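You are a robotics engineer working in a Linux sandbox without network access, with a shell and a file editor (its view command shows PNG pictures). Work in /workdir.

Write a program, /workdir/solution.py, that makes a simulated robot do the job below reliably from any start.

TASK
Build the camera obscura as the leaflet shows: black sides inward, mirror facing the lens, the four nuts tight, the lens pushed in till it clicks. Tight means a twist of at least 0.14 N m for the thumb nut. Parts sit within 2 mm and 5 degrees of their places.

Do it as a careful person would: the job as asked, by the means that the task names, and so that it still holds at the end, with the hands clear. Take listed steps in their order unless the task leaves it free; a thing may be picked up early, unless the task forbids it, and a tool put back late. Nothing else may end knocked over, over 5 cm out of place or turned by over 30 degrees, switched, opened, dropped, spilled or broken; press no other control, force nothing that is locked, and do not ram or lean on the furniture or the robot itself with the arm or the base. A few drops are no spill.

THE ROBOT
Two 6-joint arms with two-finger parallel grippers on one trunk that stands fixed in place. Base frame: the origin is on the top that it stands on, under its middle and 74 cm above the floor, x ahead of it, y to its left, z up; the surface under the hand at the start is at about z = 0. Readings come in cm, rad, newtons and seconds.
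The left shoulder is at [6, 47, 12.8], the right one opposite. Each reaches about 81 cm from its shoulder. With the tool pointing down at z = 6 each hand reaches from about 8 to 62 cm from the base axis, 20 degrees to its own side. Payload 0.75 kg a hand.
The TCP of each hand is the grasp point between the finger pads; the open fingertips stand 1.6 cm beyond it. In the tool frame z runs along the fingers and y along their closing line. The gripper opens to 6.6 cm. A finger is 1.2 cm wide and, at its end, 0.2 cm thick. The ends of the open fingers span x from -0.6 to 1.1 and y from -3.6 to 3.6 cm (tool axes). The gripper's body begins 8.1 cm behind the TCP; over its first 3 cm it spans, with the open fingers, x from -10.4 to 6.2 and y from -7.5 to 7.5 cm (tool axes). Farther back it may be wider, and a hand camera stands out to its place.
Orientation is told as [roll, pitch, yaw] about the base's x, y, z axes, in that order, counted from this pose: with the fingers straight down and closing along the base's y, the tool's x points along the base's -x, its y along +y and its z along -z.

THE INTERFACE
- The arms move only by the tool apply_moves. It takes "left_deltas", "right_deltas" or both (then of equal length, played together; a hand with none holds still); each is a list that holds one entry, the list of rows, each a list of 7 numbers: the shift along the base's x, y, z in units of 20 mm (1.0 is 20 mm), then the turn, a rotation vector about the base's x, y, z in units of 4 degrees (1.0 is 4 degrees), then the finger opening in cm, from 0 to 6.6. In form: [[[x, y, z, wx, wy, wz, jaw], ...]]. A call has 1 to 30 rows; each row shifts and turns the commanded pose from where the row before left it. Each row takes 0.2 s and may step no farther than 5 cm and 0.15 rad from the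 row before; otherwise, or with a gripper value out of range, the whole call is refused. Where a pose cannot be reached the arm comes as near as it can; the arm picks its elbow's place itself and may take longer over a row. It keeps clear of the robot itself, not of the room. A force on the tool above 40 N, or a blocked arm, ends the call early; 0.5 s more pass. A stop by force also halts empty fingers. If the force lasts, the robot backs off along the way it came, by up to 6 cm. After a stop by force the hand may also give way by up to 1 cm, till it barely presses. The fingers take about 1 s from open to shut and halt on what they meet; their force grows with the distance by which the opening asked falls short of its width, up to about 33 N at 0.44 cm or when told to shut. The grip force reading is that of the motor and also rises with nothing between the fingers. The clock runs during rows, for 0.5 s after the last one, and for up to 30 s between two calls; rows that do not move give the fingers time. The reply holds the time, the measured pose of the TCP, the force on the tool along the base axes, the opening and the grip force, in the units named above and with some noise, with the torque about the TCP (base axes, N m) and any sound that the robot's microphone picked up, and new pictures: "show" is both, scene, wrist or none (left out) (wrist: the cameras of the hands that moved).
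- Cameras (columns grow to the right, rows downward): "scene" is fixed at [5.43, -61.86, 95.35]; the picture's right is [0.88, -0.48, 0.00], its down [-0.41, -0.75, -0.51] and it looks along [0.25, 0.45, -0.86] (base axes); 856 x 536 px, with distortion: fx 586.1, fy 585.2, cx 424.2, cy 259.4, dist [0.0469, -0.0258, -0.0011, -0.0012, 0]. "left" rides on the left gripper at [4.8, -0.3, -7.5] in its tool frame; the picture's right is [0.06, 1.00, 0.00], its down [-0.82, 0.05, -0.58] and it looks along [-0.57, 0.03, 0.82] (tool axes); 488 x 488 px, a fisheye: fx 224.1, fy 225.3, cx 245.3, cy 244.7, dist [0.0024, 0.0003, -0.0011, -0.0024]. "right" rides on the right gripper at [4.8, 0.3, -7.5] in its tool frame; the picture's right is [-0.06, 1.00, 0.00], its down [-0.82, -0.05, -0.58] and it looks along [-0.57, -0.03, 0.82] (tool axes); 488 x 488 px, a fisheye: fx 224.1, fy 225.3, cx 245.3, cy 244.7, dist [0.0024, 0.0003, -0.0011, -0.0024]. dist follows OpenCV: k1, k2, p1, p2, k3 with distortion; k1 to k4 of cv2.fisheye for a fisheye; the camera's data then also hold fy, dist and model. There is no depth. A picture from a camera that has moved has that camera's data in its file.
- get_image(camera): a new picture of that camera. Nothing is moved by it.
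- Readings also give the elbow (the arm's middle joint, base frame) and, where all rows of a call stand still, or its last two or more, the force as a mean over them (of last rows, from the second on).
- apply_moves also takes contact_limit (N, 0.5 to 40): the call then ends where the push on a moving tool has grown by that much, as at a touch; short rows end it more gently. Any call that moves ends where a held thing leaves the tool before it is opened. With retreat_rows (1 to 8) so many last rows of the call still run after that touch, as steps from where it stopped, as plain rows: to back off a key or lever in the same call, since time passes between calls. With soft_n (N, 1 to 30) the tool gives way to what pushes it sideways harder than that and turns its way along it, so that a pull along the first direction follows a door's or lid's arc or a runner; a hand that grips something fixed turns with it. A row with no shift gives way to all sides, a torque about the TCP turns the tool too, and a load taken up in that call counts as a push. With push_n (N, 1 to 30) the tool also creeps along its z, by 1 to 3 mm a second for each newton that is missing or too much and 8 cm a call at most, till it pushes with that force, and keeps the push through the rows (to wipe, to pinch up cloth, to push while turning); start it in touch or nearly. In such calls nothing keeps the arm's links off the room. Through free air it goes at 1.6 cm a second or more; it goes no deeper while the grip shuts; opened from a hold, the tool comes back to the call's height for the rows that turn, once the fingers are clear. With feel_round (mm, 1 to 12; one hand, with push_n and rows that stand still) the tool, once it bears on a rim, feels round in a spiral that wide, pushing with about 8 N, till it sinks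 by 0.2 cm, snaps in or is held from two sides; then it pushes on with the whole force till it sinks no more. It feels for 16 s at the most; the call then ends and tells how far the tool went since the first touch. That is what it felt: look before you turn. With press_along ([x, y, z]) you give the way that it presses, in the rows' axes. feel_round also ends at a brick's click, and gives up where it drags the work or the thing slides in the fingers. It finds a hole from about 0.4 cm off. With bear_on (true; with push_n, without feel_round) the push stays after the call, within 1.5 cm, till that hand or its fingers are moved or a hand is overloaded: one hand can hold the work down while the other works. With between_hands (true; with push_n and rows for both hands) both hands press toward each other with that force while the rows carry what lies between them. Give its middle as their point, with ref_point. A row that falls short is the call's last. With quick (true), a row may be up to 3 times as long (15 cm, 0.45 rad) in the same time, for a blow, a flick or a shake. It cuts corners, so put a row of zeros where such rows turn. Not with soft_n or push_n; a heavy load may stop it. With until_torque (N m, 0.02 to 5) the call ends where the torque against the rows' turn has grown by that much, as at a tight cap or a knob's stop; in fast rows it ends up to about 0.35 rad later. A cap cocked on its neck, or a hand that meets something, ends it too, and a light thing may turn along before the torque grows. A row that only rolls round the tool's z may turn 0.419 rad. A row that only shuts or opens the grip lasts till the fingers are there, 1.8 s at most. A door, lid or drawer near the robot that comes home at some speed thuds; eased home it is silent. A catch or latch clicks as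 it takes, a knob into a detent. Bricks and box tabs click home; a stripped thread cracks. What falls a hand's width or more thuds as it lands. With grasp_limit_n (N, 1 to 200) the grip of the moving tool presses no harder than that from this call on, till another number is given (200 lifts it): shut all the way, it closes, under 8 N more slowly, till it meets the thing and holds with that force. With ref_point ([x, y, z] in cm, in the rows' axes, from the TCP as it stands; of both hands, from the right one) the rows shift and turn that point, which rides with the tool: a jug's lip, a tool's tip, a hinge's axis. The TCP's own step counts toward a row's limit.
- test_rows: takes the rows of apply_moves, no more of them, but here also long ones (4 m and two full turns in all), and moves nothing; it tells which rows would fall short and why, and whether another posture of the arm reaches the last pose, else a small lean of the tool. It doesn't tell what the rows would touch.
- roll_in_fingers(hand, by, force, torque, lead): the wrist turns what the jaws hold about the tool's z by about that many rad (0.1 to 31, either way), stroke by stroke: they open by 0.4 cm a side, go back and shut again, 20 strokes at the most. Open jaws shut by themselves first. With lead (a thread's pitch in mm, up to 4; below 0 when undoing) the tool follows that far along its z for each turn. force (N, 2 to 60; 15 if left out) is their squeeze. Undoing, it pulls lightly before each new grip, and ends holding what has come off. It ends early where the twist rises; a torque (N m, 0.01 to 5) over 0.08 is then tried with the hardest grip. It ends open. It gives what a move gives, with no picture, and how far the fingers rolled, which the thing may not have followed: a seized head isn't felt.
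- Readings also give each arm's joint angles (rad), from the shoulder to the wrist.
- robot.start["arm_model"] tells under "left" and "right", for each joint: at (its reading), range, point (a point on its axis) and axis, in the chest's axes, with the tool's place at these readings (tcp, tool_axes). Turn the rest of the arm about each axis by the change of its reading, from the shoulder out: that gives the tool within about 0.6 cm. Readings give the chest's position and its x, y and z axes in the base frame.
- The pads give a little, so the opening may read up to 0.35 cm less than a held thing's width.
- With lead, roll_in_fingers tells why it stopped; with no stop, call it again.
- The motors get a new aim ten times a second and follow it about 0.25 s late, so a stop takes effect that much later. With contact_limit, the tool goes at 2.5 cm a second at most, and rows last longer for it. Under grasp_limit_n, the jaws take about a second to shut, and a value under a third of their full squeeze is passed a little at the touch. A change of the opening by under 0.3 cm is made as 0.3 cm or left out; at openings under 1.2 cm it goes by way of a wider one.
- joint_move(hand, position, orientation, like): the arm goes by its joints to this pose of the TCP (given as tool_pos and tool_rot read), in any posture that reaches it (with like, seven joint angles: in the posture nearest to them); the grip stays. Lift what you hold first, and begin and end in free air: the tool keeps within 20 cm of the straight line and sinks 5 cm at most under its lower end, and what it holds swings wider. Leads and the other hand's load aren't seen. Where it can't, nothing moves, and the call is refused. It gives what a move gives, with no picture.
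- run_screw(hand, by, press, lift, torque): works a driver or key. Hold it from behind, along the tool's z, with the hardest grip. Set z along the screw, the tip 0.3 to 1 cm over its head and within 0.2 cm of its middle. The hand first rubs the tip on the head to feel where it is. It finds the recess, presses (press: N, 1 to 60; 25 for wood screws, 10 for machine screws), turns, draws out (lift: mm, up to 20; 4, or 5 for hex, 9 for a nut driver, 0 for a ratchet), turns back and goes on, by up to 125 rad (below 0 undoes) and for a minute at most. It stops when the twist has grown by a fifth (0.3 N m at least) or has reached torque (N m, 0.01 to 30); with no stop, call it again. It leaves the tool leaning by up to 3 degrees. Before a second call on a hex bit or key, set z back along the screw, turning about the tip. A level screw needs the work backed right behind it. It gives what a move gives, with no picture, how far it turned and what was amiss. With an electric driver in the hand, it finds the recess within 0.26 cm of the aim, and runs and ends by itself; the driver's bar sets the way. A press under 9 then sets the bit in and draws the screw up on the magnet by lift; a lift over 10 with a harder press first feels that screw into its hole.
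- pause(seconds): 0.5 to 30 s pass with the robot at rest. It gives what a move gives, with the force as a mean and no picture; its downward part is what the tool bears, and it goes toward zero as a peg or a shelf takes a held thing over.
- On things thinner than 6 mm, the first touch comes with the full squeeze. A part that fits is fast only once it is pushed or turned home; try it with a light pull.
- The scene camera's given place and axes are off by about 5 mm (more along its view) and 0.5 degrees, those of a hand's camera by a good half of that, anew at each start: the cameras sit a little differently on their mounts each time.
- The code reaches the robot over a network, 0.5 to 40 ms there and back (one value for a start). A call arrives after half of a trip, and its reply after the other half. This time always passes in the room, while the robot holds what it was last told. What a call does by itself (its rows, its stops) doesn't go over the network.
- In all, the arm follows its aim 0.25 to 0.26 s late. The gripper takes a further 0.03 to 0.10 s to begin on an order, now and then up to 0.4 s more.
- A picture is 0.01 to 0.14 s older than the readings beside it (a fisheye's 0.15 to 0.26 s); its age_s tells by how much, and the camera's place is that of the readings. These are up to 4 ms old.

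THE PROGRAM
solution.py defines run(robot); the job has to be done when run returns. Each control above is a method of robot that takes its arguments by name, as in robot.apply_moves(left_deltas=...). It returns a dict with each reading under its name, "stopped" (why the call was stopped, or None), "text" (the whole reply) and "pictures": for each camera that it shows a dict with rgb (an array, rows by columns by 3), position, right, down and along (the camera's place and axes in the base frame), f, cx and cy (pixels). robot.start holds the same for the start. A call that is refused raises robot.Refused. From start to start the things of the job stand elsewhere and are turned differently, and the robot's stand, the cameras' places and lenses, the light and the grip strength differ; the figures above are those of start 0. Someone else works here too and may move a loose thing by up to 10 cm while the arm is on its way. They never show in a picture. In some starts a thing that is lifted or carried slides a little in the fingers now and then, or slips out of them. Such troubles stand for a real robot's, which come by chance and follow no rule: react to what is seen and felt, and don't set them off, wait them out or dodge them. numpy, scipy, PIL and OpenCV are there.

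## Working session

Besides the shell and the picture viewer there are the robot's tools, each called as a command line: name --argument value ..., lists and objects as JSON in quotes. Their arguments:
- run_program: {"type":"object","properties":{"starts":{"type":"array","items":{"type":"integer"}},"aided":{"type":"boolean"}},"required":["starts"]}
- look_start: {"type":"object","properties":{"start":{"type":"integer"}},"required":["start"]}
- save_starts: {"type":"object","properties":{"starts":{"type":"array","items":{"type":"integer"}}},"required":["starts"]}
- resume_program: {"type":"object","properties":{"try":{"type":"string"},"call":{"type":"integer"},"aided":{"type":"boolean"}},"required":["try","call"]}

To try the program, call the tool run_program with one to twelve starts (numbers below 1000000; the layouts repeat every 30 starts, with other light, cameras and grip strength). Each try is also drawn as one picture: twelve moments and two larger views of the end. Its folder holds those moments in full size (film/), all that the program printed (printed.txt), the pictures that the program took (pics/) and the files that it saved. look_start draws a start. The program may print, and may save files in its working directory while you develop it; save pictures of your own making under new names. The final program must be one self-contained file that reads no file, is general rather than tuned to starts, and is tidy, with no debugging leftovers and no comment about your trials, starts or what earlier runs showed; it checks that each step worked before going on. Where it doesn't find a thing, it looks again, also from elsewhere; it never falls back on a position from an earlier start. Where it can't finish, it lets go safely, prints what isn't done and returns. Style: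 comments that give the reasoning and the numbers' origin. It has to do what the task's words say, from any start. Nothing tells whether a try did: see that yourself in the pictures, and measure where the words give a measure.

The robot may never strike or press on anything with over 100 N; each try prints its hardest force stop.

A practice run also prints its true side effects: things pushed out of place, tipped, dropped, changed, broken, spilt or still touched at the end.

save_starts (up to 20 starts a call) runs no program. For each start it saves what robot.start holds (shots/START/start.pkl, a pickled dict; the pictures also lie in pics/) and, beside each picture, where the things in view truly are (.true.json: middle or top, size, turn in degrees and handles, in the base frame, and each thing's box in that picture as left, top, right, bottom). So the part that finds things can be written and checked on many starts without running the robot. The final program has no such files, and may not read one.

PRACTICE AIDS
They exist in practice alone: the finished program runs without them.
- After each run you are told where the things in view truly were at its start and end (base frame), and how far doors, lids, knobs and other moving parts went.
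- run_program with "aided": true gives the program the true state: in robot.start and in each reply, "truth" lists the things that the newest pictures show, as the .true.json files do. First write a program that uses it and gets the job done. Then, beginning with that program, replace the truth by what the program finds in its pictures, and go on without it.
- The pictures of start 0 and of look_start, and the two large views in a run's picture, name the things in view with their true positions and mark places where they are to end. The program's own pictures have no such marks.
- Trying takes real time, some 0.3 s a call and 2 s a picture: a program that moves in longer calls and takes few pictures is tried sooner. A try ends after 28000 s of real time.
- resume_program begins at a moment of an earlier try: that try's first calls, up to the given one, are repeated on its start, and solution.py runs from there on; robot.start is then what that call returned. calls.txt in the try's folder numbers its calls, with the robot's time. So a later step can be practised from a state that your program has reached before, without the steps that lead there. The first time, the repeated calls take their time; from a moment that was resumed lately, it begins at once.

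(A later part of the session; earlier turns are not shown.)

```bash
cd /workdir; cat src/f_rig.py src/g_survey.py
```

```text
from e_find import *

# ---------------------------------------------------------------- moving


class Trouble(Exception):
    """A step did not work."""


FINE = np.array([.6, 1.5, .8, 1.5, 1.5, 2]) * 1e-3  # a joint this near its goal is left alone (about 0.4 mm each)
HOME = np.array([0, -.35, 1.75, 0, 1.74, 0])  # the hand 28 cm ahead of its shoulder, pointing down from 28 cm
STRAIGHT = np.arctan2(ELBOW_OUT, UPPER_ARM)  # the elbow's reading when the arm is stretched


def strain(q):
    """How awkward a posture is: 0 when easy, infinite when too near a joint's end or full stretch."""
    if q is None or (q < LOW + .07).any() or (q > HIGH - .07).any() or q[2] < STRAIGHT + 20 * DEG or q[4] < .3:
        return np.inf
    return (max(0, STRAIGHT + 50 * DEG - q[2]) / (15 * DEG)) ** 2 + (max(0, abs(q[3]) - .9) / .5) ** 2


def raised(q, height):
    """The posture with the wrist that much higher, drawn in as far as reach demands."""
    T = links(q)[2]
    wrist = T[:3, 3] - HAND * T[:3, 2]
    top = wrist[2] + height
    radius = min(norm(wrist[:2]), np.sqrt(max(max(norm(wrist), 57) ** 2 - top ** 2, 100)))
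    higher = joint_angles(shift(*(unit(wrist[:2]) * radius - wrist[:2]), height) @ T)
    if higher is None:
        return q
    higher[5] = q[5] + wrap(higher[5] - q[5])
    return np.clip(higher, LOW + .07, HIGH - .07)


def detour(start, goal, free):
    """Grows random trees of free moves from both ends, upward and toward the drawn-in posture, till they meet."""
    trees, dice = ([[start]], [[goal]]), np.random.default_rng(0)
    for side in (0, 1) * 150:
        chain = trees[side][dice.integers(len(trees[side]))]
        via = raised(chain[-1], dice.uniform(0, 8))
        via = via + dice.uniform(0, 1) ** 2 * (HOME - via) * [.3, 1, 1, 1, 1, 0] + dice.normal(0, [.1, .04, .06, .06, .06, .3])
        if (via > LOW + .07).all() and (via < HIGH - .07).all() and strain(via) < np.inf and free([chain[-1], via]):
            trees[side].append(chain + [via])
            other = min(trees[1 - side], key=lambda other: norm((other[-1] - via) * [3, 3, 2, 1, 1, .5]))
            if free([via, other[-1]]):
                way = (chain + [via] + other[::-1])[::1 - 2 * side]
                for k in range(len(way) - 2, 0, -1):
                    if free([way[k - 1], way[k + 1]]):
                        del way[k]
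                return way
    return None


class Rig:
    """The robot with its two arms, and the things that it has to keep clear of."""

    def __init__(self, robot):
        self.robot, self.reply, self.things = robot, robot.start, []
        self.floor = ROD_TOP  # till all things are found, the hands stay above the tallest
        self.left, self.right = self.arms = [Arm(name, robot.start) for name in ("left", "right")]
        self.fixed = [Thing(MAST, EYE, "mast"), Thing(POLE, EYE, "mast"), *[Thing(ARM_FOOT, shift(*arm.shoulder[:2]), "foot") for arm in self.arms]]

    def other(self, arm):
        return self.right if arm is self.left else self.left

    def call(self, control, **arguments):
        self.reply = getattr(self.robot, control)(**arguments)
        for arm in self.arms:
            arm.note(self.reply)
        return self.reply

    def send(self, aims, still=0, show="none", **options):
        """Takes each arm's motors through its list of aims. False if the call was stopped."""
        count = max(map(len, aims.values())) + still
        rows = {arm: (arm.rows(path) + [[0] * 6 + [arm.jaw]] * count)[:count] for arm, path in aims.items()}
        for first in range(0, count, 30):
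            deltas = {arm.name + "_deltas": [some[first:first + 30]] for arm, some in rows.items()}
            reply = self.call("apply_moves", show=show if first + 30 >= count else "none", **deltas, **options)
            if reply["stopped"] or "out of reach" in reply["text"]:
                print("   stop:", [line[:150] for line in reply["text"].split("\n") if not line.startswith(("left", "right", "chest", "clock", "stops"))])  # dev
                for arm in aims:
                    arm.aim = arm.q + droop(arm.q)
                return False
        for arm, path in aims.items():
            arm.aim = path[-1] if len(path) else arm.aim
        return True

    def follow(self, paths, free=True, **options):
        """Moves along joint paths, each aim leading its joint by what friction holds back.

        The aim drifts a little with every row. In free air it is therefore reckoned anew from where the joints stop,
        and a joint that falls short after turning back shows that its dead zone is wider than thought.
        """
        before, aims, ways = {arm: arm.q for arm in paths}, {}, {}
        for arm, path in paths.items():
            ways[arm] = np.clip(np.diff([arm.q, *path], axis=0) * len(path) / FINE / 1.5, -1, 1)
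            ways[arm] *= np.abs(ways[arm]) > .66
            aims[arm] = path + ways[arm] * arm.stick(path[-1])
        done = self.send(aims, **options)
        for arm, path in paths.items():
            way, short = ways[arm][-1], path[-1] - arm.q
            sliding = (np.abs(arm.q - before[arm]) > FINE) & (np.abs(way) == 1) & done & free
            if len(path) < 4:
                arm.play = np.maximum(arm.play + .12 * sliding * (way == -arm.heading) * np.clip(short * way, -.008, .008), .001)
            arm.heading = np.where(sliding, way, arm.heading * (way == 0))
            if done and free:
                lead = arm.stick(arm.q)
                arm.aim = np.where(sliding, arm.aim - short * (1 if len(path) > 1 else .6), np.clip(arm.aim, arm.q - lead, arm.q + lead))
        return done

    def line(self, arm, T, step=1.5):
        """Joint angles along the straight way to a pose."""
        start = arm.pose()
        way = offset(start, T)
        count = int(max(norm(way[:3]) / step, norm(way[3:]) / .1)) + 1
        path = [arm.angles(moved(start, way * (k + 1) / count)) for k in range(count)]
        if any(q is None or (q < LOW).any() or (q > HIGH).any() or abs(q[5] - arm.q[5]) > 2 for q in path):
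            raise Trouble("a straight move is out of reach")

    def glide(self, arm, T, step=1.5, **options):
        return self.follow({arm: self.line(arm, T, step)}, **options)

    def approach(self, arm, T, point, spare=.006, **options):
        """A short move to pose T. If the shoulder, by far the stickiest joint, would turn by less than spare, it
        rests, and the other joints bring this point of the tool to its place."""
        path = self.line(arm, T)
        if len(path) == 1 and abs(path[0, 1] - arm.q[1]) < spare:
            joints, weight, here = [0, 2, 3, 4, 5], np.repeat([1, 6], 3), arm.pose() @ shift(*point)
            levers = np.array([offset(here, arm.pose(arm.q + step) @ shift(*point)) for step in 1e-5 * np.eye(6)[joints]]) / 1e-5
            change = np.linalg.lstsq((levers * weight).T, offset(here, T @ shift(*point)) * weight, rcond=.02)[0]
            path = np.array([arm.q + np.insert(change, 1, 0)])
        return self.follow({arm: path}, **options)

    def settle(self, arm, T, within=.1, point=(0, 0, 0), rounds=8):
        """Corrects in free air till that point of the tool is so near its place; in height twice as much is let pass."""
        for _ in range(rounds):
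            miss = (at(arm.pose(), point) - at(T, point)) * [1, 1, .5]
            if norm(miss) < within and norm(offset(arm.pose(), T)[3:]) < .4 * DEG + within / 20:
                return True
            self.approach(arm, T, point)
        return False

    def relax(self, arm):
        """Aims the motors at where the joints are, after a control that has moved their aim by itself."""
        before = arm.q
        self.call("joint_move", hand=arm.name, position=self.reply[arm.name + "_tool_pos"],
                  orientation=self.reply[arm.name + "_tool_rot"], like=self.reply[arm.name + "_joint angles"])
        arm.aim = before + droop(before)

    def grip(self, arm, opening, still=1, **options):
        arm.jaw = opening
        return self.send({arm: []}, still, **options)

    def body(self, arm, q, gap=None):
        """The hand and what it holds."""
        tool = arm.pose(q)
        held = [Thing(arm.load.shape, tool @ arm.hold, arm.load.name)] if arm.load else []
        return hand_parts(tool, arm.gap if gap is None else gap) + held

    def robot_parts(self, arm):
        """What this arm's hand and camera have to reckon with of the robot."""
        other = self.other(arm)
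        return self.fixed + arm_parts(other, other.q) + self.body(other, other.q)

    def room(self, arm, q, far=4.):
        """How far the hand, its load and the forearm are from everything in this posture."""
        body, (upper, fore) = self.body(arm, q), arm_parts(arm, q)
        obstacles = self.things + self.robot_parts(arm)
        far = clearance(body, obstacles + [upper], min(far, min(map(lowest, body)) - self.floor))
        return clearance([fore], obstacles, far)

    def sweep(self, arm, postures, pace=1.):
        """Joint angles, row by row, straight through these postures: 3.5 cm or 0.12 rad a row at most."""
        path = []
        for a, b in zip(postures, postures[1:]):
            poses = [links(q)[2] for q in np.linspace(a, b, 7)]
            ways = np.array([offset(*pair) for pair in zip(poses, poses[1:])]) * 6 / pace
            path += list(np.linspace(a, b, int(max(norm(ways[:, :3]).max() / 3.5, norm(ways[:, 3:]).max() / .12)) + 2)[1:])

    def route(self, arm, goal):
        """A way to this posture that keeps 2.5 cm from things, or as far as its nearer end allows."""
        start = arm.q
        ends = [(links(q)[2][:3, 3], self.room(arm, q, 2.5)) for q in (start, goal)]

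        def clear(q):
            need = min(2.5, *[room - .15 + .15 * norm(links(q)[2][:3, 3] - place) for place, room in ends])
            return self.room(arm, q, need) >= need

        def free(way):
            path = self.sweep(arm, way)
            return all(clear(q) for q in path[::2]) and all(clear(q) for q in path[1::2])

        ways = [[start, goal], *[[start, raised(start, h), raised(goal, h), goal] for h in (4, 8, 13, 19)]]
        way = next(filter(free, ways), None) or detour(start, goal, free)
        if way is None:
            raise Trouble("no clear way for the " + arm.name + " arm")
        return self.sweep(arm, way, .8 if arm.load else 1)

    def travel(self, arm, goal, **options):
        if not self.follow({arm: self.route(arm, goal)}, **options):
            raise Trouble("the " + arm.name + " arm was stopped on its way")

    def park(self, arm):
        if np.abs(arm.q - HOME)[:5].max() > .2:
            self.travel(arm, np.r_[HOME[:5], arm.q[5]])

    def view(self, arm):
        """The view in the last reply."""
        robot = [part for part in self.robot_parts(arm) if part.name not in KINDS]
        return View(arm, self.reply["pictures"][arm.name], robot + arm_parts(arm, arm.q)[:1])

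    def snap(self, arm):
        self.send({arm: []}, 1, "wrist")
        return self.view(arm)

    def vantage(self, arm, point, distance, yaw):
        """An easy, clear posture with that point in the open part of the picture, the hand turned about so."""
        outward, choices = unit(np.r_[point[:2] - arm.shoulder[:2], 0]), []
        for lean, extra in itertools.product((0, 12, 24, 36, 48), (0, .3, -.3)):
            axes = turn(np.cross(outward, [0, 0, 1]) * lean * DEG) @ (about(2, yaw + extra) @ DOWN)[:3, :3]
            eye = point - distance * axes @ unit(np.array([-.08, 0, 1]))
            q = arm.angles(frame(eye - axes @ arm.mount[:3, 3], axes))
            choices.append((strain(q) + (lean / 25) ** 2 + abs(extra), q))
        for cost, q in sorted(choices, key=lambda choice: choice[0]):
            if cost < np.inf and self.room(arm, q) >= 3:
                return q
        return None

    def look_at(self, arm, point, distance, roll=0.):
        """A list with a view of that point, or an empty one if the arm cannot get there."""
        q = self.vantage(arm, point, distance, np.arctan2(*(point - arm.shoulder)[1::-1]) - roll)
        try:
            return [] if q is None else [self.look_from(arm, q)]
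        except Trouble:
            return []

    def look_from(self, arm, q):
        # A picture is up to 0.26 s old, so the hand rests for two rows first.
        self.travel(arm, q, still=2, show="wrist")
        return self.view(arm)
from f_rig import *

# ---------------------------------------------------------------- the survey

# Where the left hand looks from at first (the right one mirrors it): x, y, z, then yaw and two leans in degrees.
# All lie above the parts and short of the leaflet. The turns vary widely so that each joint's error shows.
SWEEP = [(4, 22, 24, -20, 0, 0), (17, 11, 24, -110, 0, 10), (26, -1, 24, -60, -20, 0), (35, 5, 24, 20, -10, 18),
         (33, 14, 21, -120, 10, -15), (41, 25, 24, -80, 0, -15), (28, 26, 27, -20, -10, 10), (16, 24, 24, 30, 5, -10),
         (24, 35, 24, -15, -5, 0), (36, 41, 23, -60, -10, -10), (31, 54, 25, 30, 10, 5)]
FAR = [(55, 27), (52, 52)]  # looked at once the leaflet's place is known


class Surveyor(Rig):
    def sweep_views(self, extra):
        """One hand sweeps outward while the other sweeps inward."""
        def posture(arm, x, y, z, yaw, pitch, roll):
            return arm.angles(flat(x, arm.side * y, arm.side * (yaw + extra) * DEG, z) @ DOWN @ about(1, pitch * DEG) @ about(0, arm.side * roll * DEG))

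        self.park(self.right)
        views = []
        for places in zip(SWEEP, SWEEP[::-1]):
            self.follow({arm: self.sweep(arm, [arm.q, posture(arm, *place)]) for arm, place in zip(self.arms, places)}, still=2, show="wrist")
            views += [self.view(arm) for arm in self.arms]
        return views

    def find_base(self):
        """Finds the base and the leaflet, and with the base a first calibration of the arms. Gives all views taken."""
        def sight(views):
            return {view: seen for view in views for seen in [sight_base(view)] if seen is not None}

        for extra in (0, 35):
            views = self.sweep_views(extra)
            for arm in self.arms:
                centre_camera(arm, [view for view in views if view.arm is arm])
            sightings = sight(views)
            if sightings:
                break
        else:
            raise Trouble("the base is nowhere to be seen")
        self.base = calibrate(views, sightings)
        self.things = [self.base, self.find_leaflet(views)]
        for arm in (self.right, self.left):
            self.park(self.other(arm))
            for roll in np.array([130, 60, -60, -130, 0]) * DEG * np.sign(arm.q[5]):
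                if sum(view.arm is arm for view in sightings) < 6:
                    more = self.look_at(arm, at(self.base.T, (0, 0, 2)), 28, roll)
                    views += more
                    sightings.update(sight(more))
            for x, y in FAR:
                views += self.look_at(arm, np.array([x, arm.side * y, 0]), 30)
        self.base = calibrate(views, sightings)
        self.things = [self.base, self.find_leaflet(views)]
        return views

    def find_leaflet(self, views):
        return Thing(LEAFLET, Search(views, [self.base]).guesses(PRINT, (53, 0), (18, 40), 1)[0][1], "leaflet")

    def parts(self, name=None):
        return [thing for thing in self.things if isinstance(thing, Part) and name in (None, thing.name)]

    def missing(self, names):
        return [KINDS[name] for name in names for _ in range(KINDS[name].count - len(self.parts(name)))]

    def survey(self):
        """Finds all parts. What the views leave unexplained is looked at again, from nearer and from other sides."""
        views = self.find_base()
        self.views = views  # dev
        lacking, looks = None, 0
        while lacking != []:
            search = Search(views, self.things)
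            found = [part for family in FAMILIES for part in search.find(self.missing(family), TABLE_MIDDLE, TABLE_HALF)]
            self.things = search.known
            loose, lacking = {part: part.kind.play for part in self.parts()}, self.missing(KINDS)
            edges = adjust(views, loose, [thing for thing in self.things if thing not in loose], (4, 3, 2, 1.5), calibrate=True)
            print("survey", looks, len(views), "agree %.2f" % agreement(edges), "missing", [kind.name[:6] for kind in lacking])  # dev
            if lacking and not found:  # otherwise the better calibration may be enough
                if looks == 3:
                    raise Trouble("not found: " + ", ".join(kind.name for kind in lacking))
                looks += 1
                for point in search.riddles(min(len(lacking), 3) + looks, self.fixed):
                    arm = self.left if point[1] > 0 else self.right
                    self.park(self.other(arm))
                    for roll in (-90, 10):
                        views += self.look_at(arm, point, 24, (roll + 40 * looks) * DEG)
        self.floor = 0
```

```bash
cd /workdir; cat src/h_plan.py src/i_hand.py
```

```text
from g_survey import *

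# ---------------------------------------------------------------- grasps and seats

LEANS = (0, 15, -15, 30, -30, 45, -45, 60, -60)  # about the closing line, which keeps the pads flat on a part's faces


def pinch(x, y, z, yaw=0, lean=0):
    """The tool in a part's frame, its pads round x, y and its fingertips down to z. At yaw 0 they close along y."""
    tool = flat(x, y, yaw * DEG) @ DOWN @ about(1, lean * DEG) @ shift(z=-1)
    return shift(z=z - at(tool, [(-.23, 0, TIP), (.76, 0, TIP)])[:, 2].min()) @ tool


class Handling:
    """How a kind of part is taken: its width there, the opening to come with, how far it rises to get free, and its grasps.

    places lists x, y, z, yaw and a cost; each also counts with the hand turned half round, and at each lean.
    """

    def __init__(self, width, opening, rise, places, leans=LEANS):
        self.width, self.opening, self.rise, self.loose = width, opening, rise, min(width + 1.3, OPEN)
        self.grasps = [(pinch(x, y, z, yaw + half, lean), cost + (lean / 35) ** 2)
                       for x, y, z, yaw, cost in places for half in (0, 180) for lean in leans]


HANDLING = {
    "mirror block": Handling(5.4, OPEN, 2, [(1, 0, 1.6, 0, 0)]),
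    "post": Handling(2.2, 4, 2, [(0, 0, 5.4, yaw, 0) for yaw in (0, 90)]),
    "side panel": Handling(.4, 2.4, 2.5, [(0, 0, 5.2, 0, 0)]),
    "end panel": Handling(.4, 2.4, 2.5, [(0, 0, 5.2, 0, 0)]),
    "lens board": Handling(.4, 2.4, 2.5, [(0, 0, 5.9, 0, 0)]),
    "top plate": Handling(1.8, 3.6, 2, [(KNOB, 0, 1.15, yaw, 0) for yaw in range(0, 180, 30)], LEANS[:7]),
    "nut": Handling(2, 3.8, 2, [(0, 0, .2, yaw, 0) for yaw in range(0, 180, 30)]),
    "screen": Handling(5.8, OPEN, 2, [(0, 0, .65, yaw, 0) for yaw in (0, 90)]),
    "hood": Handling(.27, 2.2, 2, [(-3.46, 0, 3.1, 90, 0), (-1.3, 3.46, 3, 0, .3), (-1.3, -3.46, 3, 0, .3)]),
    "lens": Handling(3.7, 5.4, 3, [(-1.7, 0, -.7, 0, 0)])}


class Gate:
    """A rim on the way into a seat: the part's height when it rests on it, and how the part is held to pass it.

    ways are the shifts and turns of the part that it takes to miss, each of the size that just misses.
    """

    def __init__(self, level, ways, pose=EYE):
        weight = np.repeat([1, 5], 3)  # a radian counts as 5 cm
        self.level, self.pose, self.measure = level, pose, np.linalg.pinv((np.array(ways) * weight).T) * weight


def sideways(play, axes=(0, 1), lever=None):
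    """Ways to miss a hole with that much play; with the lever of its corners, also by turning."""
    return [play * np.eye(6)[axis] for axis in axes] + ([1.3 * play / lever * np.eye(6)[5]] if lever else [])


def grooves(half, tilt):
    """A panel goes in askew: one corner first and only half into its groove, then, pushed along, the other one.

    So each corner has to find its groove in one direction only.
    """
    askew, drop = about(1, tilt * DEG), half * np.sin(tilt * DEG)
    return [Gate(PANEL_HEIGHT + drop, sideways(.05, (1,)), shift(-.2) @ askew),
            Gate(PANEL_HEIGHT - drop, [[0, .025, 0, 0, 0, -.025 / half]], shift(.1) @ askew)]


class Seat:
    """Where a part belongs on the base, and the gates by which it comes in. turns are those that leave it the same."""

    def __init__(self, name, T, gates, turns=(0,), axis=2):
        self.name, self.frames, self.gates = name, [T @ about(axis, angle * DEG) for angle in turns], gates
        self.out, self.depth = np.array([0, 0, 1.] if axis == 2 else [-1., 0, 0]), gates[0].level


TOP = POCKET + 8  # of the posts and panels
DECK = TOP + .8  # of the top plate
# The leaflet's steps in their order; the seats of one step may be filled in any order.
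STEPS = [
    [Seat("mirror block", shift(WINDOW, 0, FLOOR), [Gate(.4, sideways(.07, lever=2.7))])],
    [Seat("post", flat(*place, yaw * DEG, POCKET), [Gate(ROD_TOP - POCKET, sideways(.12)), Gate(8.9, sideways(.08)), Gate(FLOOR - POCKET, sideways(.04))])
     for place, yaw in zip(RODS, (180, 90, 0, -90))],
    [Seat("side panel", flat(0, y, yaw * DEG, FLOOR), grooves(6.55, 3.5)) for y, yaw in ((-4.3, 0), (4.3, 180))],
    [Seat("end panel", flat(7.2, 0, 90 * DEG, FLOOR), grooves(3.65, 5.5))],
    [Seat("lens board", flat(-7.2, 0, -90 * DEG, FLOOR), grooves(3.65, 5.5))],
    [Seat("top plate", shift(z=TOP), [Gate(ROD_TOP - TOP, sideways(.08, lever=8.4))])],
    [Seat("nut", shift(*place, DECK), [Gate(ROD_TOP - DECK, sideways(.05))], range(0, 360, 30)) for place in RODS],
    [Seat("screen", shift(WINDOW, 0, DECK), [Gate(.52, sideways(.08, lever=2.9))], (0, 90, 180, 270))],
    [Seat("hood", shift(WINDOW, 0, DECK), [Gate(1.4, sideways(.4)), Gate(.52, sideways(.09, lever=3.3))])],
    [Seat("lens", shift(-8.4, 0, FLOOR + BORE), [Gate(1.18, sideways(.06, (1, 2)))], (0, 15, -15, 30, -30), axis=0)]]


class Goal:
    """A frame for a part, the way out from there till it is free, and the seat, if it is one."""

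    def __init__(self, T, away, seat=None):
        self.T, self.away, self.seat = T, away, seat


class Planner(Surveyor):
    def goals(self, seats):
        return [Goal(self.base.T @ T, self.base.T[:3, :3] @ seat.out * (seat.depth + 1), seat) for seat in seats for T in seat.frames]

    def stretch(self, arm, tool, away):
        """How awkward it is to have the tool there and to move it that far away."""
        near, far = arm.angles(tool), arm.angles(shift(*away) @ tool)
        cost = max(strain(near), strain(far))
        return cost + (abs(near[5]) > 2.8) if cost < np.inf and abs(near[5] - far[5]) < 1 else np.inf

    def tightness(self, arm, tool, gap, part, T):
        """What it costs to have the hand there, by how near it comes to things. The part lies at T."""
        fingers, palm = hand_parts(tool, gap)
        upper, fore = arm_parts(arm, arm.angles(tool))
        others = [thing for thing in self.things if thing is not part] + self.fixed
        loose = [thing for thing in others if thing not in self.built and thing.name != "stand"]
        room = min(clearance([palm, fore], others + [Thing(part.shape, T)], min(2, lowest(palm))), clearance([palm], [upper], 2),
                   clearance([fingers], loose, 2) + .3, 6 * clearance([fingers], others, .4))
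        return (2 - room) ** 2 if room > .6 else np.inf

    def choices(self, part, T, goals):
        """Ways to carry the part from T to one of the goals, as (cost, arm, grasp, goal), not yet checked for room."""
        handling, found = HANDLING[part.name], []
        for arm, (grasp, cost) in itertools.product(self.arms, handling.grasps):
            cost += self.stretch(arm, T @ grasp, (0, 0, handling.rise))
            for goal in goals if cost < np.inf else ():
                # A nut is run down by rolling the hand, so the fingers have to stand along its axis.
                if not (goal.seat and part.name == "nut" and grasp[2, 2] > -.999):
                    found.append((cost + self.stretch(arm, goal.T @ grasp, goal.away), arm, grasp, goal))
        return sorted((choice for choice in found if choice[0] < np.inf), key=lambda choice: choice[0])

    def plan(self, part, T, goals):
        """The easiest of those ways that has room for the hand at both ends."""
        handling, best, taking = HANDLING[part.name], (np.inf, None, None, None), {}
        for cost, arm, grasp, goal in self.choices(part, T, goals):
            if cost >= best[0] - .2:
                break
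            if (arm, id(grasp)) not in taking:
                taking[arm, id(grasp)] = self.tightness(arm, T @ grasp, handling.opening, part, T)
            cost += taking[arm, id(grasp)]
            if cost < best[0]:
                cost += self.tightness(arm, goal.T @ grasp, handling.loose, part, goal.T)
            if cost < best[0]:
                best = cost, arm, grasp, goal
        return best
from h_plan import *

# ---------------------------------------------------------------- watching the work

# How far things may lie off in a new picture: three shifts and three turns.
NEARBY = np.array([1, 1, .1, .001, .001, .1])  # a thing on the table
IN_HAND = np.array([.2, .005, .2, .002, .05, .002])  # along the tool's axes: the fingers centre and square what they hold
ASTRAY = np.array([.3, .3, .3, .05, .05, .05])  # a part that should be in its seat
WATCHER = np.repeat([.3, .4 * DEG], 3)  # one hand's camera, as judged from the other hand
FAR_OFF, CLOSE = (14, 10, 7, 4, 2.5, 1.5), (5, 3, 2, 1.5)  # how many pixels far edges are sought, round by round


class Watcher(Planner):
    """While one hand works, the other looks on from the side. A hand's own camera cannot tell how a part has slid in it."""

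    def refit(self, views, thing, play, reaches, **options):
        """Fits a thing to these pictures, and gives how well it then agrees."""
        others = [other for other in self.things + [arm.load for arm in self.arms] if other and other not in thing.members]
        return agreement(adjust(views, {thing: play}, others, reaches, **options))

    def best_fit(self, views, thing, frames, play, reaches):
        """Fits a thing from each of these frames and keeps the best, the first if they are about as good."""
        fits = []
        for T in frames:
            thing.put(T)
            fits.append((self.refit(views, thing, play, reaches), thing.T))
        best = np.argmax([fit + .03 * (number == 0) for number, (fit, _) in enumerate(fits)])
        thing.put(fits[best][1])
        self.show(getattr(thing, "name", "build")[:6] + " " + " ".join("%.2f" % f for f, _ in fits), views, thing.members, offset(frames[0], thing.T))  # dev
        return fits[best][0]

    def side_views(self, arm, holder, postures):
        """Postures from which this arm's camera sees the other's load when that has these postures, the best first."""
        bodies = [self.body(holder, q) for q in postures]
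        skin = holder.load.shape.skin
        points = np.vstack([at(body[-1].T, skin[::len(skin) // 20 + 1]) for body in bodies])
        middle, closing, choices = points.mean(0), bodies[0][0].T[:3, 1], []
        homeward = np.arctan2(*(arm.shoulder - middle)[1::-1])
        for side, up, far, lean, roll in np.random.default_rng(0).uniform([-1.9, .3, 15, 0, -2], [1.9, .9, 30, .9, 2], (700, 5)):
            level = about(2, homeward + side + np.pi)
            sight, tool = (level @ about(1, up))[:3, 0], level @ about(1, -lean) @ about(2, roll) @ DOWN
            if sight @ (tool @ arm.mount)[:3, 2] > .75:
                q = arm.angles(shift(*middle - far * sight - at(tool, arm.mount[:3, 3])) @ tool)
                choices.append((strain(q) + (far / 20) ** 2 + 2 * up ** 2 + 2 * (1 - abs(sight @ closing)) ** 2, q))
        seen, way = [], [part for q, body in zip(postures, bodies) for part in body + arm_parts(holder, q)]
        for cost, q in sorted(choices, key=lambda choice: choice[0]):
            hand = hand_parts(arm.pose(q), OPEN) if cost < np.inf and len(seen) < 12 else None
            if hand and clearance(hand + arm_parts(arm, q)[1:], way) > 3 and self.room(arm, q) > 2.5:
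                eye = at(hand[0].T, arm.mount[:3, 3])
                blinds = self.things + [Thing(RAIL_SHAPE, hand[0].T), hand[0]] + [part for body in bodies for part in body[:2]]
                seen.append((cost + 6 * np.mean(cast(blinds, eye, unit(points - eye))[0] < norm(points - eye) - .3), q))
        return [q for _, q in sorted(seen, key=lambda choice: choice[0])]

    def look_on(self, holder, low):
        """Brings the free hand to where it sees the held part, now and in the low posture."""
        arm = self.other(holder)
        arm.jaw = OPEN
        for q in self.side_views(arm, holder, [holder.q, low])[:3]:
            try:
                return self.travel(arm, q)
            except Trouble:
                continue
        raise Trouble("the work cannot be seen from the side")

    def see_build(self, arm, reaches):
        """Takes a picture with each hand, and finds the camera obscura as built so far in them, as this arm's readings place it."""
        self.send({one: [] for one in self.arms}, 2, "wrist")
        views = [self.view(arm), self.view(self.other(arm))]
        if arm.load:
            arm.load.T = arm.pose() @ arm.hold
        before = self.base.T  # dev
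        fit = self.refit(views, Group(*self.built), NEARBY, reaches, shaky={views[1]: WATCHER})
        self.show("build %.2f" % fit, views, self.built, offset(before, self.base.T))  # dev
        self.record("build", views)  # dev
        return views, fit

    def see_load(self, views):
        """Measures how the part lies in the fingers. It may have slid down and swung since it was last seen."""
        arm = views[0].arm
        part, tool = arm.load, arm.pose()
        part.pivot = inv(arm.hold)
        frames = [shift(z=-slid) @ tool @ about(1, swung * DEG) @ arm.hold for slid, swung in ((0, 0), (.5, 0), (1, 0), (.4, 6), (.4, -6))]
        # A round thing may also be turned about its own axis.
        play = IN_HAND + .05 * np.r_[0, 0, 0, np.abs(arm.hold[:3, 2])] * (part.name == "top plate")
        fit = self.best_fit(views, part, frames, play, CLOSE)
        arm.hold, part.pivot = inv(tool) @ part.T, EYE
        return fit


# ---------------------------------------------------------------- taking and placing


SHOULDER = np.eye(6)[1]
PRESS = .018  # with its aim this far past a touch, the soft shoulder presses with 3 to 5 N


class Insertion:
    """Takes a held part through the gates of its seat.

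    A part that slides over a rim would turn in the fingers, so it dabs instead: down, by the shoulder alone,
    and if it then stands on the rim, up again and down at the place that the misses so far leave likeliest.
    """

    def __init__(self, rig, arm, seat, T):
        self.rig, self.arm, self.seat, self.T, self.pose = rig, arm, seat, T, seat.gates[0].pose
        # Guesses at where the seat truly is. The pictures leave about 0.7 mm and 0.4 degrees of doubt, now and then much more.
        self.guesses = np.repeat([.07, .4 * DEG], 3) * np.random.default_rng(0).standard_t(4, (800, 6))
        self.dabs = []

    def way(self, height):
        return self.rig.base.T @ shift(*self.seat.out * height) @ self.T

    def tool(self, height, aside):
        return self.way(height) @ twist(aside) @ self.pose @ inv(self.arm.hold)

    def where(self, q=None):
        """The part's height, and how far it lies off its way."""
        T = self.arm.pose(q) @ self.arm.hold @ inv(self.pose)
        height = ((inv(self.rig.base.T) @ T)[:3, 3] - self.T[:3, 3]) @ self.seat.out
        return height, untwist(inv(self.way(height)) @ T)

    def lowered(self, q, height):
        """That posture with the shoulder turned till the part is at this height."""
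        now, lower = self.where(q)[0], self.where(q + .01 * SHOULDER)[0]
        return q + .01 * SHOULDER * (height - now) / (lower - now)

    def likeliest(self, gate):
        """The shift and turn that has the best chance at this gate. What other gates told counts less."""
        belief = np.ones(len(self.guesses))
        for other, landed, passed in self.dabs:
            hit = 1 / (1 + np.abs((self.guesses - landed) @ other.measure.T).max(1) ** 6)
            belief *= (.05 + hit if passed else 1 - .85 * hit) ** (1 if other is gate else .5)
        places = self.guesses @ gate.measure.T
        chance = np.exp(-.5 * np.square(places[:, None] - places).sum(2)) @ belief
        near = belief * np.exp(-.5 * np.square(places - places[chance.argmax()]).sum(1))
        return near @ self.guesses / near.sum() * bool(self.dabs)

    def slide(self, end, aside):
        """Goes straight in to about that height, letting the seat guide the hand. False at a jam."""
        aim = height = self.where()[0]
        while aim > end + .2 and height < aim + 1:
            aim = max(end, aim - 1.5)
            self.rig.glide(self.arm, self.tool(aim, aside), .5, free=False)
            height = self.where()[0]
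            self.rig.tell("   slide %.2f h %.2f" % (aim, height), self.arm, self.tool(height, aside))  # dev
        return height < aim + 1

    def hover(self, gate, rim, aside):
        """Brings the part just over the rim. Gives where the shoulder would put it down from there."""
        q = self.arm.angles(self.tool(rim, aside))
        for _ in range(4):
            if q is None:
                raise Trouble("the seat is out of reach")
            self.rig.follow({self.arm: np.array([self.lowered(q, rim + .35)])})
            height, off = self.where()[0], self.where(self.lowered(self.arm.q, rim))[1]
            self.rig.tell("   hover h %.2f %s" % (height, (gate.measure @ (off - aside)).round(1)), self.arm)  # dev
            if height > rim + .12 and np.abs(gate.measure @ (off - aside)).max() < .5:
                break
        return off

    def press(self, height, past=PRESS):
        """Lowers the part by the shoulder to that height and a little past it. Gives the height reached."""
        self.rig.follow({self.arm: np.linspace(self.arm.q, self.lowered(self.arm.q, height) + past * SHOULDER, 3)[1:]}, free=False)
        return self.where()[0]

    def run(self):
        """True once the part is home."""
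        gates, rims, height = self.seat.gates, {}, self.where()[0]
        for _ in range(30):
            gate = next((gate for gate in gates if height > rims.get(gate, gate.level) - .22), None)
            if gate is None:
                break
            self.pose, aside, rim = gate.pose, self.likeliest(gate), rims.get(gate, gate.level)
            if height > rim + 2:
                if not self.slide(rim + .8, aside):
                    return False
                self.rig.see_build(self.arm, CLOSE)
            over = self.hover(gate, rim, aside)
            height = self.press(rim)
            landed = self.where(self.lowered(self.arm.q, rim))[1]
            print("  gate %.1f dab h %.2f want" % (gate.level, height), (gate.measure @ aside).round(1), "over", (gate.measure @ over).round(1), "landed", (gate.measure @ landed).round(1), self.rig.reply[self.arm.name + "_wrist_force"])  # dev
            stop = min(gates, key=lambda gate: abs(height - gate.level))
            if height < rim - .22:
                self.dabs.append((gate, landed, True))
            elif abs(height - stop.level) > .35:  # it has slid in the fingers, or something else is in the way
                return False
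            else:
                self.dabs.append((stop, landed, False))
                rims[stop] = max(height, rims.get(stop, 0))
        else:
            return False
        self.pose = EYE
        return self.slide(.3, self.likeliest(gates[-1])) and self.press(0, 1.5 * PRESS) < .25


class Hands(Watcher):
    def see_part(self, view, part, reaches):
        turns = (0, 90, 180, 270) if part.name == "post" else (0,)
        return self.best_fit([view], part, [part.T @ about(2, angle * DEG) for angle in turns], NEARBY, reaches)

    def take(self, part, goals):
        for _ in range(4):
            cost, arm, grasp, goal = self.plan(part, part.T, goals)
            if arm is None:
                raise Trouble("no grasp for the " + part.name)
            handling = HANDLING[part.name]
            self.park(self.other(arm))
            arm.jaw = handling.opening
            before = part.T
            self.see_part(self.look_from(arm, arm.angles(part.T @ grasp @ shift(z=-6))), part, FAR_OFF)
            if norm(offset(before, part.T)[3:]) < .3:
                break
        print("  take", part.name, arm.name, "cost %.1f lean %.0f" % (cost, np.arccos(-grasp[2, 2]) / DEG))  # dev
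        self.settle(arm, part.T @ grasp @ shift(z=-3), .2)
        self.see_part(self.snap(arm), part, CLOSE)
        tool = part.T @ grasp
        self.settle(arm, tool, .1, (0, 0, 1))
        self.tell("at grasp", arm, tool)  # dev
        self.grip(arm, 0)
        self.tell("shut", arm, tool)  # dev
        # The fingers centre the part along their closing line; along the other two axes it lies as they met it.
        arm.load, arm.hold = part, shift(*(inv(arm.pose()) @ tool)[:3, 3] * [1, 0, 1]) @ inv(grasp)
        self.things.remove(part)
        self.record("shut", [self.snap(arm)])  # dev
        self.glide(arm, shift(z=handling.rise + 1) @ arm.pose(), 1)
        self.record("lifted", [self.snap(arm)])  # dev
        return arm, goal

    def aim_at(self, arm, seat, T):
        """Brings the held part to just before its seat; T is its frame on the base."""
        def tool(height):
            return self.base.T @ shift(*seat.out * height) @ T @ seat.gates[0].pose @ inv(arm.hold)

        self.travel(arm, arm.angles(tool(seat.depth + 2.2)))
        self.look_on(arm, arm.angles(tool(0)))
        self.see_build(arm, FAR_OFF)
        self.settle(arm, tool(seat.depth + 1), .15, arm.hold[:3, 3], 3)
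        self.see_build(arm, CLOSE)

    def let_go(self, arm):
        part = arm.load
        part.T = arm.pose() @ arm.hold
        self.grip(arm, HANDLING[part.name].loose)
        arm.load = None
        self.things.append(part)
        self.glide(arm, arm.pose() @ shift(z=-5))
```

```bash
cd /workdir; cat solution.py; cat dev/harness.py dev/ed.py dev/dbg.py dev/pics.py dev/dv.py dev/u.py; ls dev runs
```

```text
import os; os.environ['OPENBLAS_NUM_THREADS']='1'
import sys; sys.path.insert(0,'/workdir/dev')
from harness import *
from i_hand import *
class J(Hands,Debug): pass
@quiet
def run(robot):
    job=load('/workdir/runs/032_start24/survey.pkl',robot,J)
    for n,step in enumerate(STEPS[:6]):
        seats=list(step)
        while seats:
            goals=job.goals(seats)
            part=min([p for p in job.parts(seats[0].name) if p not in job.built],key=lambda p:job.plan(p,p.T,goals)[0])
            arm,goal=job.take(part,goals); seat=goal.seat
            T=min(seat.frames,key=lambda F:norm(offset(job.base.T@F,goal.T)[3:]))
            job.aim_at(arm,seat,T)
            ins=Insertion(job,arm,seat,T); ok=ins.run()
            h=ins.where()[0]; job.see_build(arm,CLOSE)
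            say(part.name[:4],arm.name[0],ok,''.join(str(seat.gates.index(g)) if not p else '+' for g,_,p in ins.dabs),'h %.2f'%h,(ins.where()[1][:3]*10).round(1),job.robot.n)
            if not ok: return
            job.let_go(arm); part.T=job.base.T@T; v,_=job.see_build(arm,CLOSE); job.best_fit(v,part,[job.base.T@T,shift(z=.4)@job.base.T@T],ASTRAY,CLOSE)
            part.T=job.base.T@T; job.built.append(part); seats.remove(seat)
        save(job,'step%d'%n)
"""Development only: runs the steps, counts calls, pickles the state after each step."""
import sys,os,time,pickle,traceback,glob
sys.path.insert(0,'/workdir/src'); sys.setrecursionlimit(10000)
import numpy as np
np.set_printoptions(precision=2,suppress=True,linewidth=200)
class Counting:
    def __init__(s,robot,n=0): s.r=robot; s.n=n; s.start=robot.start; s.Refused=robot.Refused; s.log=[]
    def __getattr__(s,k):
        f=getattr(s.r,k)
        def g(**a):
            r=f(**a); s.n+=1
            return r
        return g
def save(job,name):
    r=job.robot; d=dict(job.__dict__,robot=None,views=None,judged=None)
    pickle.dump((r.n,d),open(f'{name}.pkl','wb'))
    print(f'[{name}] call {r.n} t={job.reply["clock"]:.0f} cpu={time.process_time():.0f}',flush=True)
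def load(path,robot=None,cls=None):
    n,job=pickle.load(open(path,'rb'))
    if cls: d=job if isinstance(job,dict) else job.__dict__; job=cls.__new__(cls); job.__dict__.update(d)
    if robot: job.robot=Counting(robot,n)
    import e_find
    for t in job.things+[a.load for a in job.arms if a.load]:
        if t.name in e_find.KINDS: t.kind=e_find.KINDS[t.name]; t.shape=t.kind.shape
    return job
def start_no(): return int(os.getcwd().split('start')[-1].split('_')[0])
import copyreg,e_find
def _kind(name): return e_find.KINDS[name]
copyreg.pickle(e_find.Kind,lambda k:(_kind,(k.name,)))
def _shape(name):
    import c_shapes; return getattr(c_shapes,name)
_NAMES={id(v):k for k,v in vars(e_find).items() if isinstance(v,e_find.Shape)}
copyreg.pickle(e_find.Shape,lambda s:(_shape,(_NAMES[id(s)],)) if id(s) in _NAMES else (e_find.Shape,tuple(s.solids)))
class Debug:
    """mixed into the job while developing"""
    def record(s,tag,views,**more):
        d=dict(s.__dict__,robot=None,views=None,judged=None,reply=dict(s.reply,pictures=None))
        pickle.dump((d,views,more),open(f'rec_{s.robot.n:04d}_{tag}.pkl','wb'))
    def tell(s,tag,arm,tool=None,point=None):
        from a_geo import offset,DEG,at,inv,frame
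        r=s.reply; m=''
        if tool is not None:
            p=arm.hold[:3,3] if arm.load else (0,0,1)
            B=s.base.T[:3,:3] if arm.load else np.eye(3)
            m='off mm %s deg %s'%(np.round((at(arm.pose(),p)-at(tool,p))@B*10,1),np.round(offset(tool,arm.pose())[3:]@B/DEG,1))
        print(f'   {s.robot.n:3d} {tag} {m} Fz {r[arm.name+"_wrist_force"][2]} gap {arm.gap}',flush=True)
    def show(s,tag,views,things,six=None):
        import dv,u,cv2
        from a_geo import DEG
        print(f'   {s.robot.n:3d} {tag}','' if six is None else 'mm %s deg %s'%(np.round(six[:3]*10,1),np.round(six[3:]/DEG,1)),flush=True)
        for view in views:
            others=[t for t in s.things+[a.load for a in s.arms] if t and t not in things]
            im=dv.overlay(view,things,others,size=390); cv2.putText(im,f'{s.robot.n} {tag}',(3,14),0,.5,(255,0,255),1)
            k=len(glob.glob('dbg_*.png')); u.save(f'dbg_{k:03d}_{s.robot.n}.png',im)

def quiet(f):
    """prints go to log.txt; only say() reaches the tool's reply"""
    def run(robot):
        import cv2; cv2.setNumThreads(1)
        out=sys.stdout; sys.stdout=open('log.txt','w',buffering=1)
        try: f(robot)
        except Exception: print(traceback.format_exc()); print(traceback.format_exc()[-600:],file=out)
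        finally:
            sys.stdout=out
            print('\n'.join(SAID)[-1500:])
    return run
SAID=[]
def say(*a): t=' '.join(map(str,a)); SAID.append(t); print(t)

def load_rec(path,robot=None,cls=None):
    """job, views from a record"""
    path=glob.glob('/workdir/runs/'+path)[0]
    d,views,more=pickle.load(open(path,'rb'))
    job=cls.__new__(cls); job.__dict__.update(d); job.more=more
    n=int(path.split('rec_')[-1].split('_')[0])
    if robot: job.robot=Counting(robot,n)
    else: job.robot=type('R',(),dict(n=n))()
    return job,views
def seat_of(job,arm):
    from h_plan import STEPS; from a_geo import norm,offset
    T=arm.pose()@arm.hold
    return min(((s,F) for st in STEPS for s in st if s.name==arm.load.name for F in s.frames),key=lambda p:norm(offset(job.base.T@p[1],T)*[1,1,0,3,3,3]))
"""safe replace: from ed import rep; rep('src/x.py', old, new)"""
def rep(path, old, new, count=1):
    path=path if path.startswith('/') else '/workdir/'+path
    s=open(path).read()
    assert old and s.count(old)==count, (s.count(old), old[:80])
    open(path,'w').write(s.replace(old,new))
def between(path, first, last, new):
    """replaces from the (unique) text first up to, not including, the next text last"""
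    path=path if path.startswith('/') else '/workdir/'+path
    s=open(path).read()
    assert first and s.count(first)==1, (s.count(first), first)
    a=s.index(first); b=s.index(last,a+1) if last else len(s)
    open(path,'w').write(s[:a]+new+s[b:])
"""python dbg.py RUNDIR first last [per row]: montage of debug overlays by call number"""
import sys,glob,cv2,u,numpy as np
d=glob.glob('/workdir/runs/'+sys.argv[1]+'*')[0]; a,b=int(sys.argv[2]),int(sys.argv[3]); n=int(sys.argv[4]) if len(sys.argv)>4 else 4
fs=[f for f in sorted(glob.glob(d+'/dbg_*.png')) if a<=int(f[:-4].split('_')[-1])<=b]
cv2.imwrite('/workdir/a.png',u.grid([cv2.imread(f) for f in fs[:16]],n)); print(len(fs))
"""python pics.py per_row size file...  -> a.png (files relative to runs/, globs allowed)"""
import sys,glob,cv2,u
n,size=int(sys.argv[1]),int(sys.argv[2]); ims=[]
for p in sys.argv[3:]:
    for f in sorted(glob.glob('/workdir/runs/'+p)):
        im=cv2.imread(f); im=cv2.resize(im,(size,int(size*im.shape[0]/im.shape[1])),interpolation=cv2.INTER_AREA); cv2.putText(im,f.split('/')[-1][:-4],(3,14),0,.5,(255,0,255),1); ims.append(im)
h=max(i.shape[0] for i in ims); ims=[cv2.copyMakeBorder(i,0,h-i.shape[0],0,0,cv2.BORDER_CONSTANT) for i in ims]
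cv2.imwrite('/workdir/a.png',u.grid(ims,n)); print(len(ims))
import sys,pickle,json,time,os
os.environ.setdefault('OMP_NUM_THREADS','1'); os.environ.setdefault('OPENBLAS_NUM_THREADS','1')
sys.path.insert(0,'/workdir/src')
from e_find import *
import u
np.set_printoptions(precision=2,suppress=True,linewidth=200)
STARTS=[0,1,5,6,9,10,15,22,23,28]
def survey(s,run='010'):
    L=pickle.load(open(f'/workdir/runs/{run}_start{s}/log.pkl','rb'))
    arms=[Arm(n,L[0]) for n in ('left','right')]; V=[]
    for r in L[1:]:
        for a in arms:
            a.note(r)
            if a.name in r['pictures']: V.append(View(a,r['pictures'][a.name]))
    return arms,V
SH={'camera base':BASE,'grooved post':POST,'top plate':PLATE,'viewing hood':HOOD,'mirror block':MIRROR,'frosted screen':SCREEN,'thumb nut':NUT,'side panel':SIDE,'end panel':END,'lens board':BOARD}
def truth(s):
    th={}
    for c in ('scene','left','right'):
        for t in json.load(open(f'/workdir/shots/{s%30}/pics/000_{c}.true.json'))['things']: th[(t['name'],tuple(t['centre']))]=t
    out=[]
    for t in th.values():
        n=t['name']; x,y,_=t['centre']; T=flat(x,y,t['yaw']*DEG,t['foot_top_z'][0])
        if n=='lens board': T=T@shift(y=.5)
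        if n=='grooved post' and t['tilt']: continue
        out.append(Thing(SH[n],T,n))
        if 'panel' in n or 'board' in n: out.append(Thing(STAND,shift(z=-.8)@T,'stand'))
    return out
def overlay(view,things,others=(),size=300,crop=True,pad=10,raw=False):
    E=[e for e in [view.edges(t,[*things,*others]) for t in things] if e]
    uv=np.vstack([view.pixels(e.in_camera()) for e in E]) if E else np.zeros((0,2))
    lo,hi=(np.maximum(uv.min(0)-pad,0).astype(int),np.minimum(uv.max(0)+pad,487).astype(int)) if crop and len(uv) else (np.array([0,0]),np.array([488,488]))
    zoom=size/(hi-lo).max()
    im=cv2.resize(view.rgb[lo[1]:hi[1],lo[0]:hi[0]],None,fx=zoom,fy=zoom,interpolation=cv2.INTER_CUBIC)
    for e in [] if raw else E:
        e.match(2)
        for p,a,st in zip(view.pixels(e.in_camera()),e.agreement(),e.strong):
            q=(p-lo+.5)*zoom-.5
            cv2.circle(im,tuple(np.round(q*16).astype(int)),14,(0,255,0) if a>.5 else (255,0,0) if st else (0,120,255),-1,cv2.LINE_AA,4)
    out=np.zeros((size,size,3),np.uint8); h,w=min(size,im.shape[0]),min(size,im.shape[1]); out[:h,:w]=im[:h,:w]; return out
import numpy as np, cv2, json
def load(path):
    c=json.load(open(path.replace('.png','.json')))
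    c={k:(np.array(v) if isinstance(v,list) else v) for k,v in c.items()}
    c['rgb']=cv2.imread(path)[:,:,::-1].copy()
    return c
def projc(c,X):
    if c['model']=='fisheye':
        r=np.hypot(X[...,0],X[...,1])+1e-12; th=np.arctan2(r,X[...,2]); k=c['dist']; t2=th*th
        d=th*(1+t2*(k[0]+t2*(k[1]+t2*(k[2]+t2*k[3]))))/r
        return np.stack([c['f']*X[...,0]*d+c['cx'],c['fy']*X[...,1]*d+c['cy']],-1)
    x=X[...,0]/X[...,2]; y=X[...,1]/X[...,2]; k1,k2,p1,p2,k3=c['dist']; r2=x*x+y*y
    g=1+r2*(k1+r2*(k2+r2*k3))
    return np.stack([c['f']*(x*g+2*p1*x*y+p2*(r2+2*x*x))+c['cx'],c['fy']*(y*g+p1*(r2+2*y*y)+2*p2*x*y)+c['cy']],-1)
def axes(c): return np.stack([c['right'],c['down'],c['along']],1)
def proj(c,P): return projc(c,(np.asarray(P,float)-c['position'])@axes(c))
def planeview(c,o,u,v,w,h,s):
    a,b=np.meshgrid(np.arange(int(w*s))/s,np.arange(int(h*s))/s)
    P=np.array(o,float)+a[...,None]*np.array(u,float)+b[...,None]*np.array(v,float)
    m=proj(c,P).astype(np.float32)
    return cv2.remap(c['rgb'],m[...,0],m[...,1],cv2.INTER_CUBIC)
def save(p,im): cv2.imwrite(p,np.ascontiguousarray(im[:,:,::-1]))
def grid(ims,n):
    while len(ims)%n: ims=ims+[np.zeros_like(ims[0])]
    return np.vstack([np.hstack(ims[i:i+n]) for i in range(0,len(ims),n)])
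def lookat(c,P,half,size=400):
    """pinhole view centred on world point P, half = half width in cm at that distance, world z up"""
    d=np.array(P,float)-c['position']; r=np.linalg.norm(d); d/=r
    x=np.cross(d,[0,0,1.]) if abs(d[2])<0.97 else c['right']-d*(d@c['right'])
    x/=np.linalg.norm(x); y=np.cross(d,x)
    return planeview(c,np.array(P)-half*x-half*y,x,y,2*half+1e-6,2*half+1e-6,size/2/half)
dev:
__pycache__
a.png
arm0.py
b.png
cal.py
cal22.pkl
cal28.pkl
cal3.pkl
cal5.pkl
cal6.pkl
cal8.pkl
close.pkl
dbg.py
dv.py
ed.py
errs.pkl
fake.py
fitshape.py
harness.py
mont.py
mont0.png
mont1.png
mont2.png
mont3.png
mont4.png
o1
o2
parts.py
pics.py
plot.py
stub_main.py
t1.py
t10.py
t11.py
t12.py
t13.py
t14.py
t15.py
t16.py
t17.py
t18.py
t19.py
t2.py
t20.py
t21.py
t22.py
t23.py
t24.py
t25.py
t26.py
t27.py
t28.py
t3.py
t30.py
t4.py
t5.py
t6.py
t7.py
t8.py
t9.py
tab.py
u.py
vis.py

runs:
002_start1
004_start0
005_start0
006_start0
007_start3
008_start3
009_start11
009_start3
010_start0
010_start1
010_start10
010_start15
010_start22
010_start23
010_start28
010_start5
010_start6
010_start9
011_start13
011_start22
011_start24
011_start28
011_start3
011_start5
011_start6
011_start8
012_start0
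012_start13
012_start15
012_start22
012_start24
012_start26
012_start4
012_start9
013_start0
013_start24
013_start26
013_start3
013_start4
013_start9
014_start26
015_start26
016_start26
017_start24
018_start24
019_start24
020_start24
021_start24
022_start24
023_start11
023_start18
023_start24
024_start11
024_start18
024_start24
025_start11
026_start11
026_start18
026_start24
027_start11
028_start0
028_start1
028_start11
028_start18
028_start2
028_start21
028_start24
028_start6
029_start18
030_start21
030_start24
031_start21
031_start24
032_start24
032_start6
033_start24
034_start24
035_start24
```

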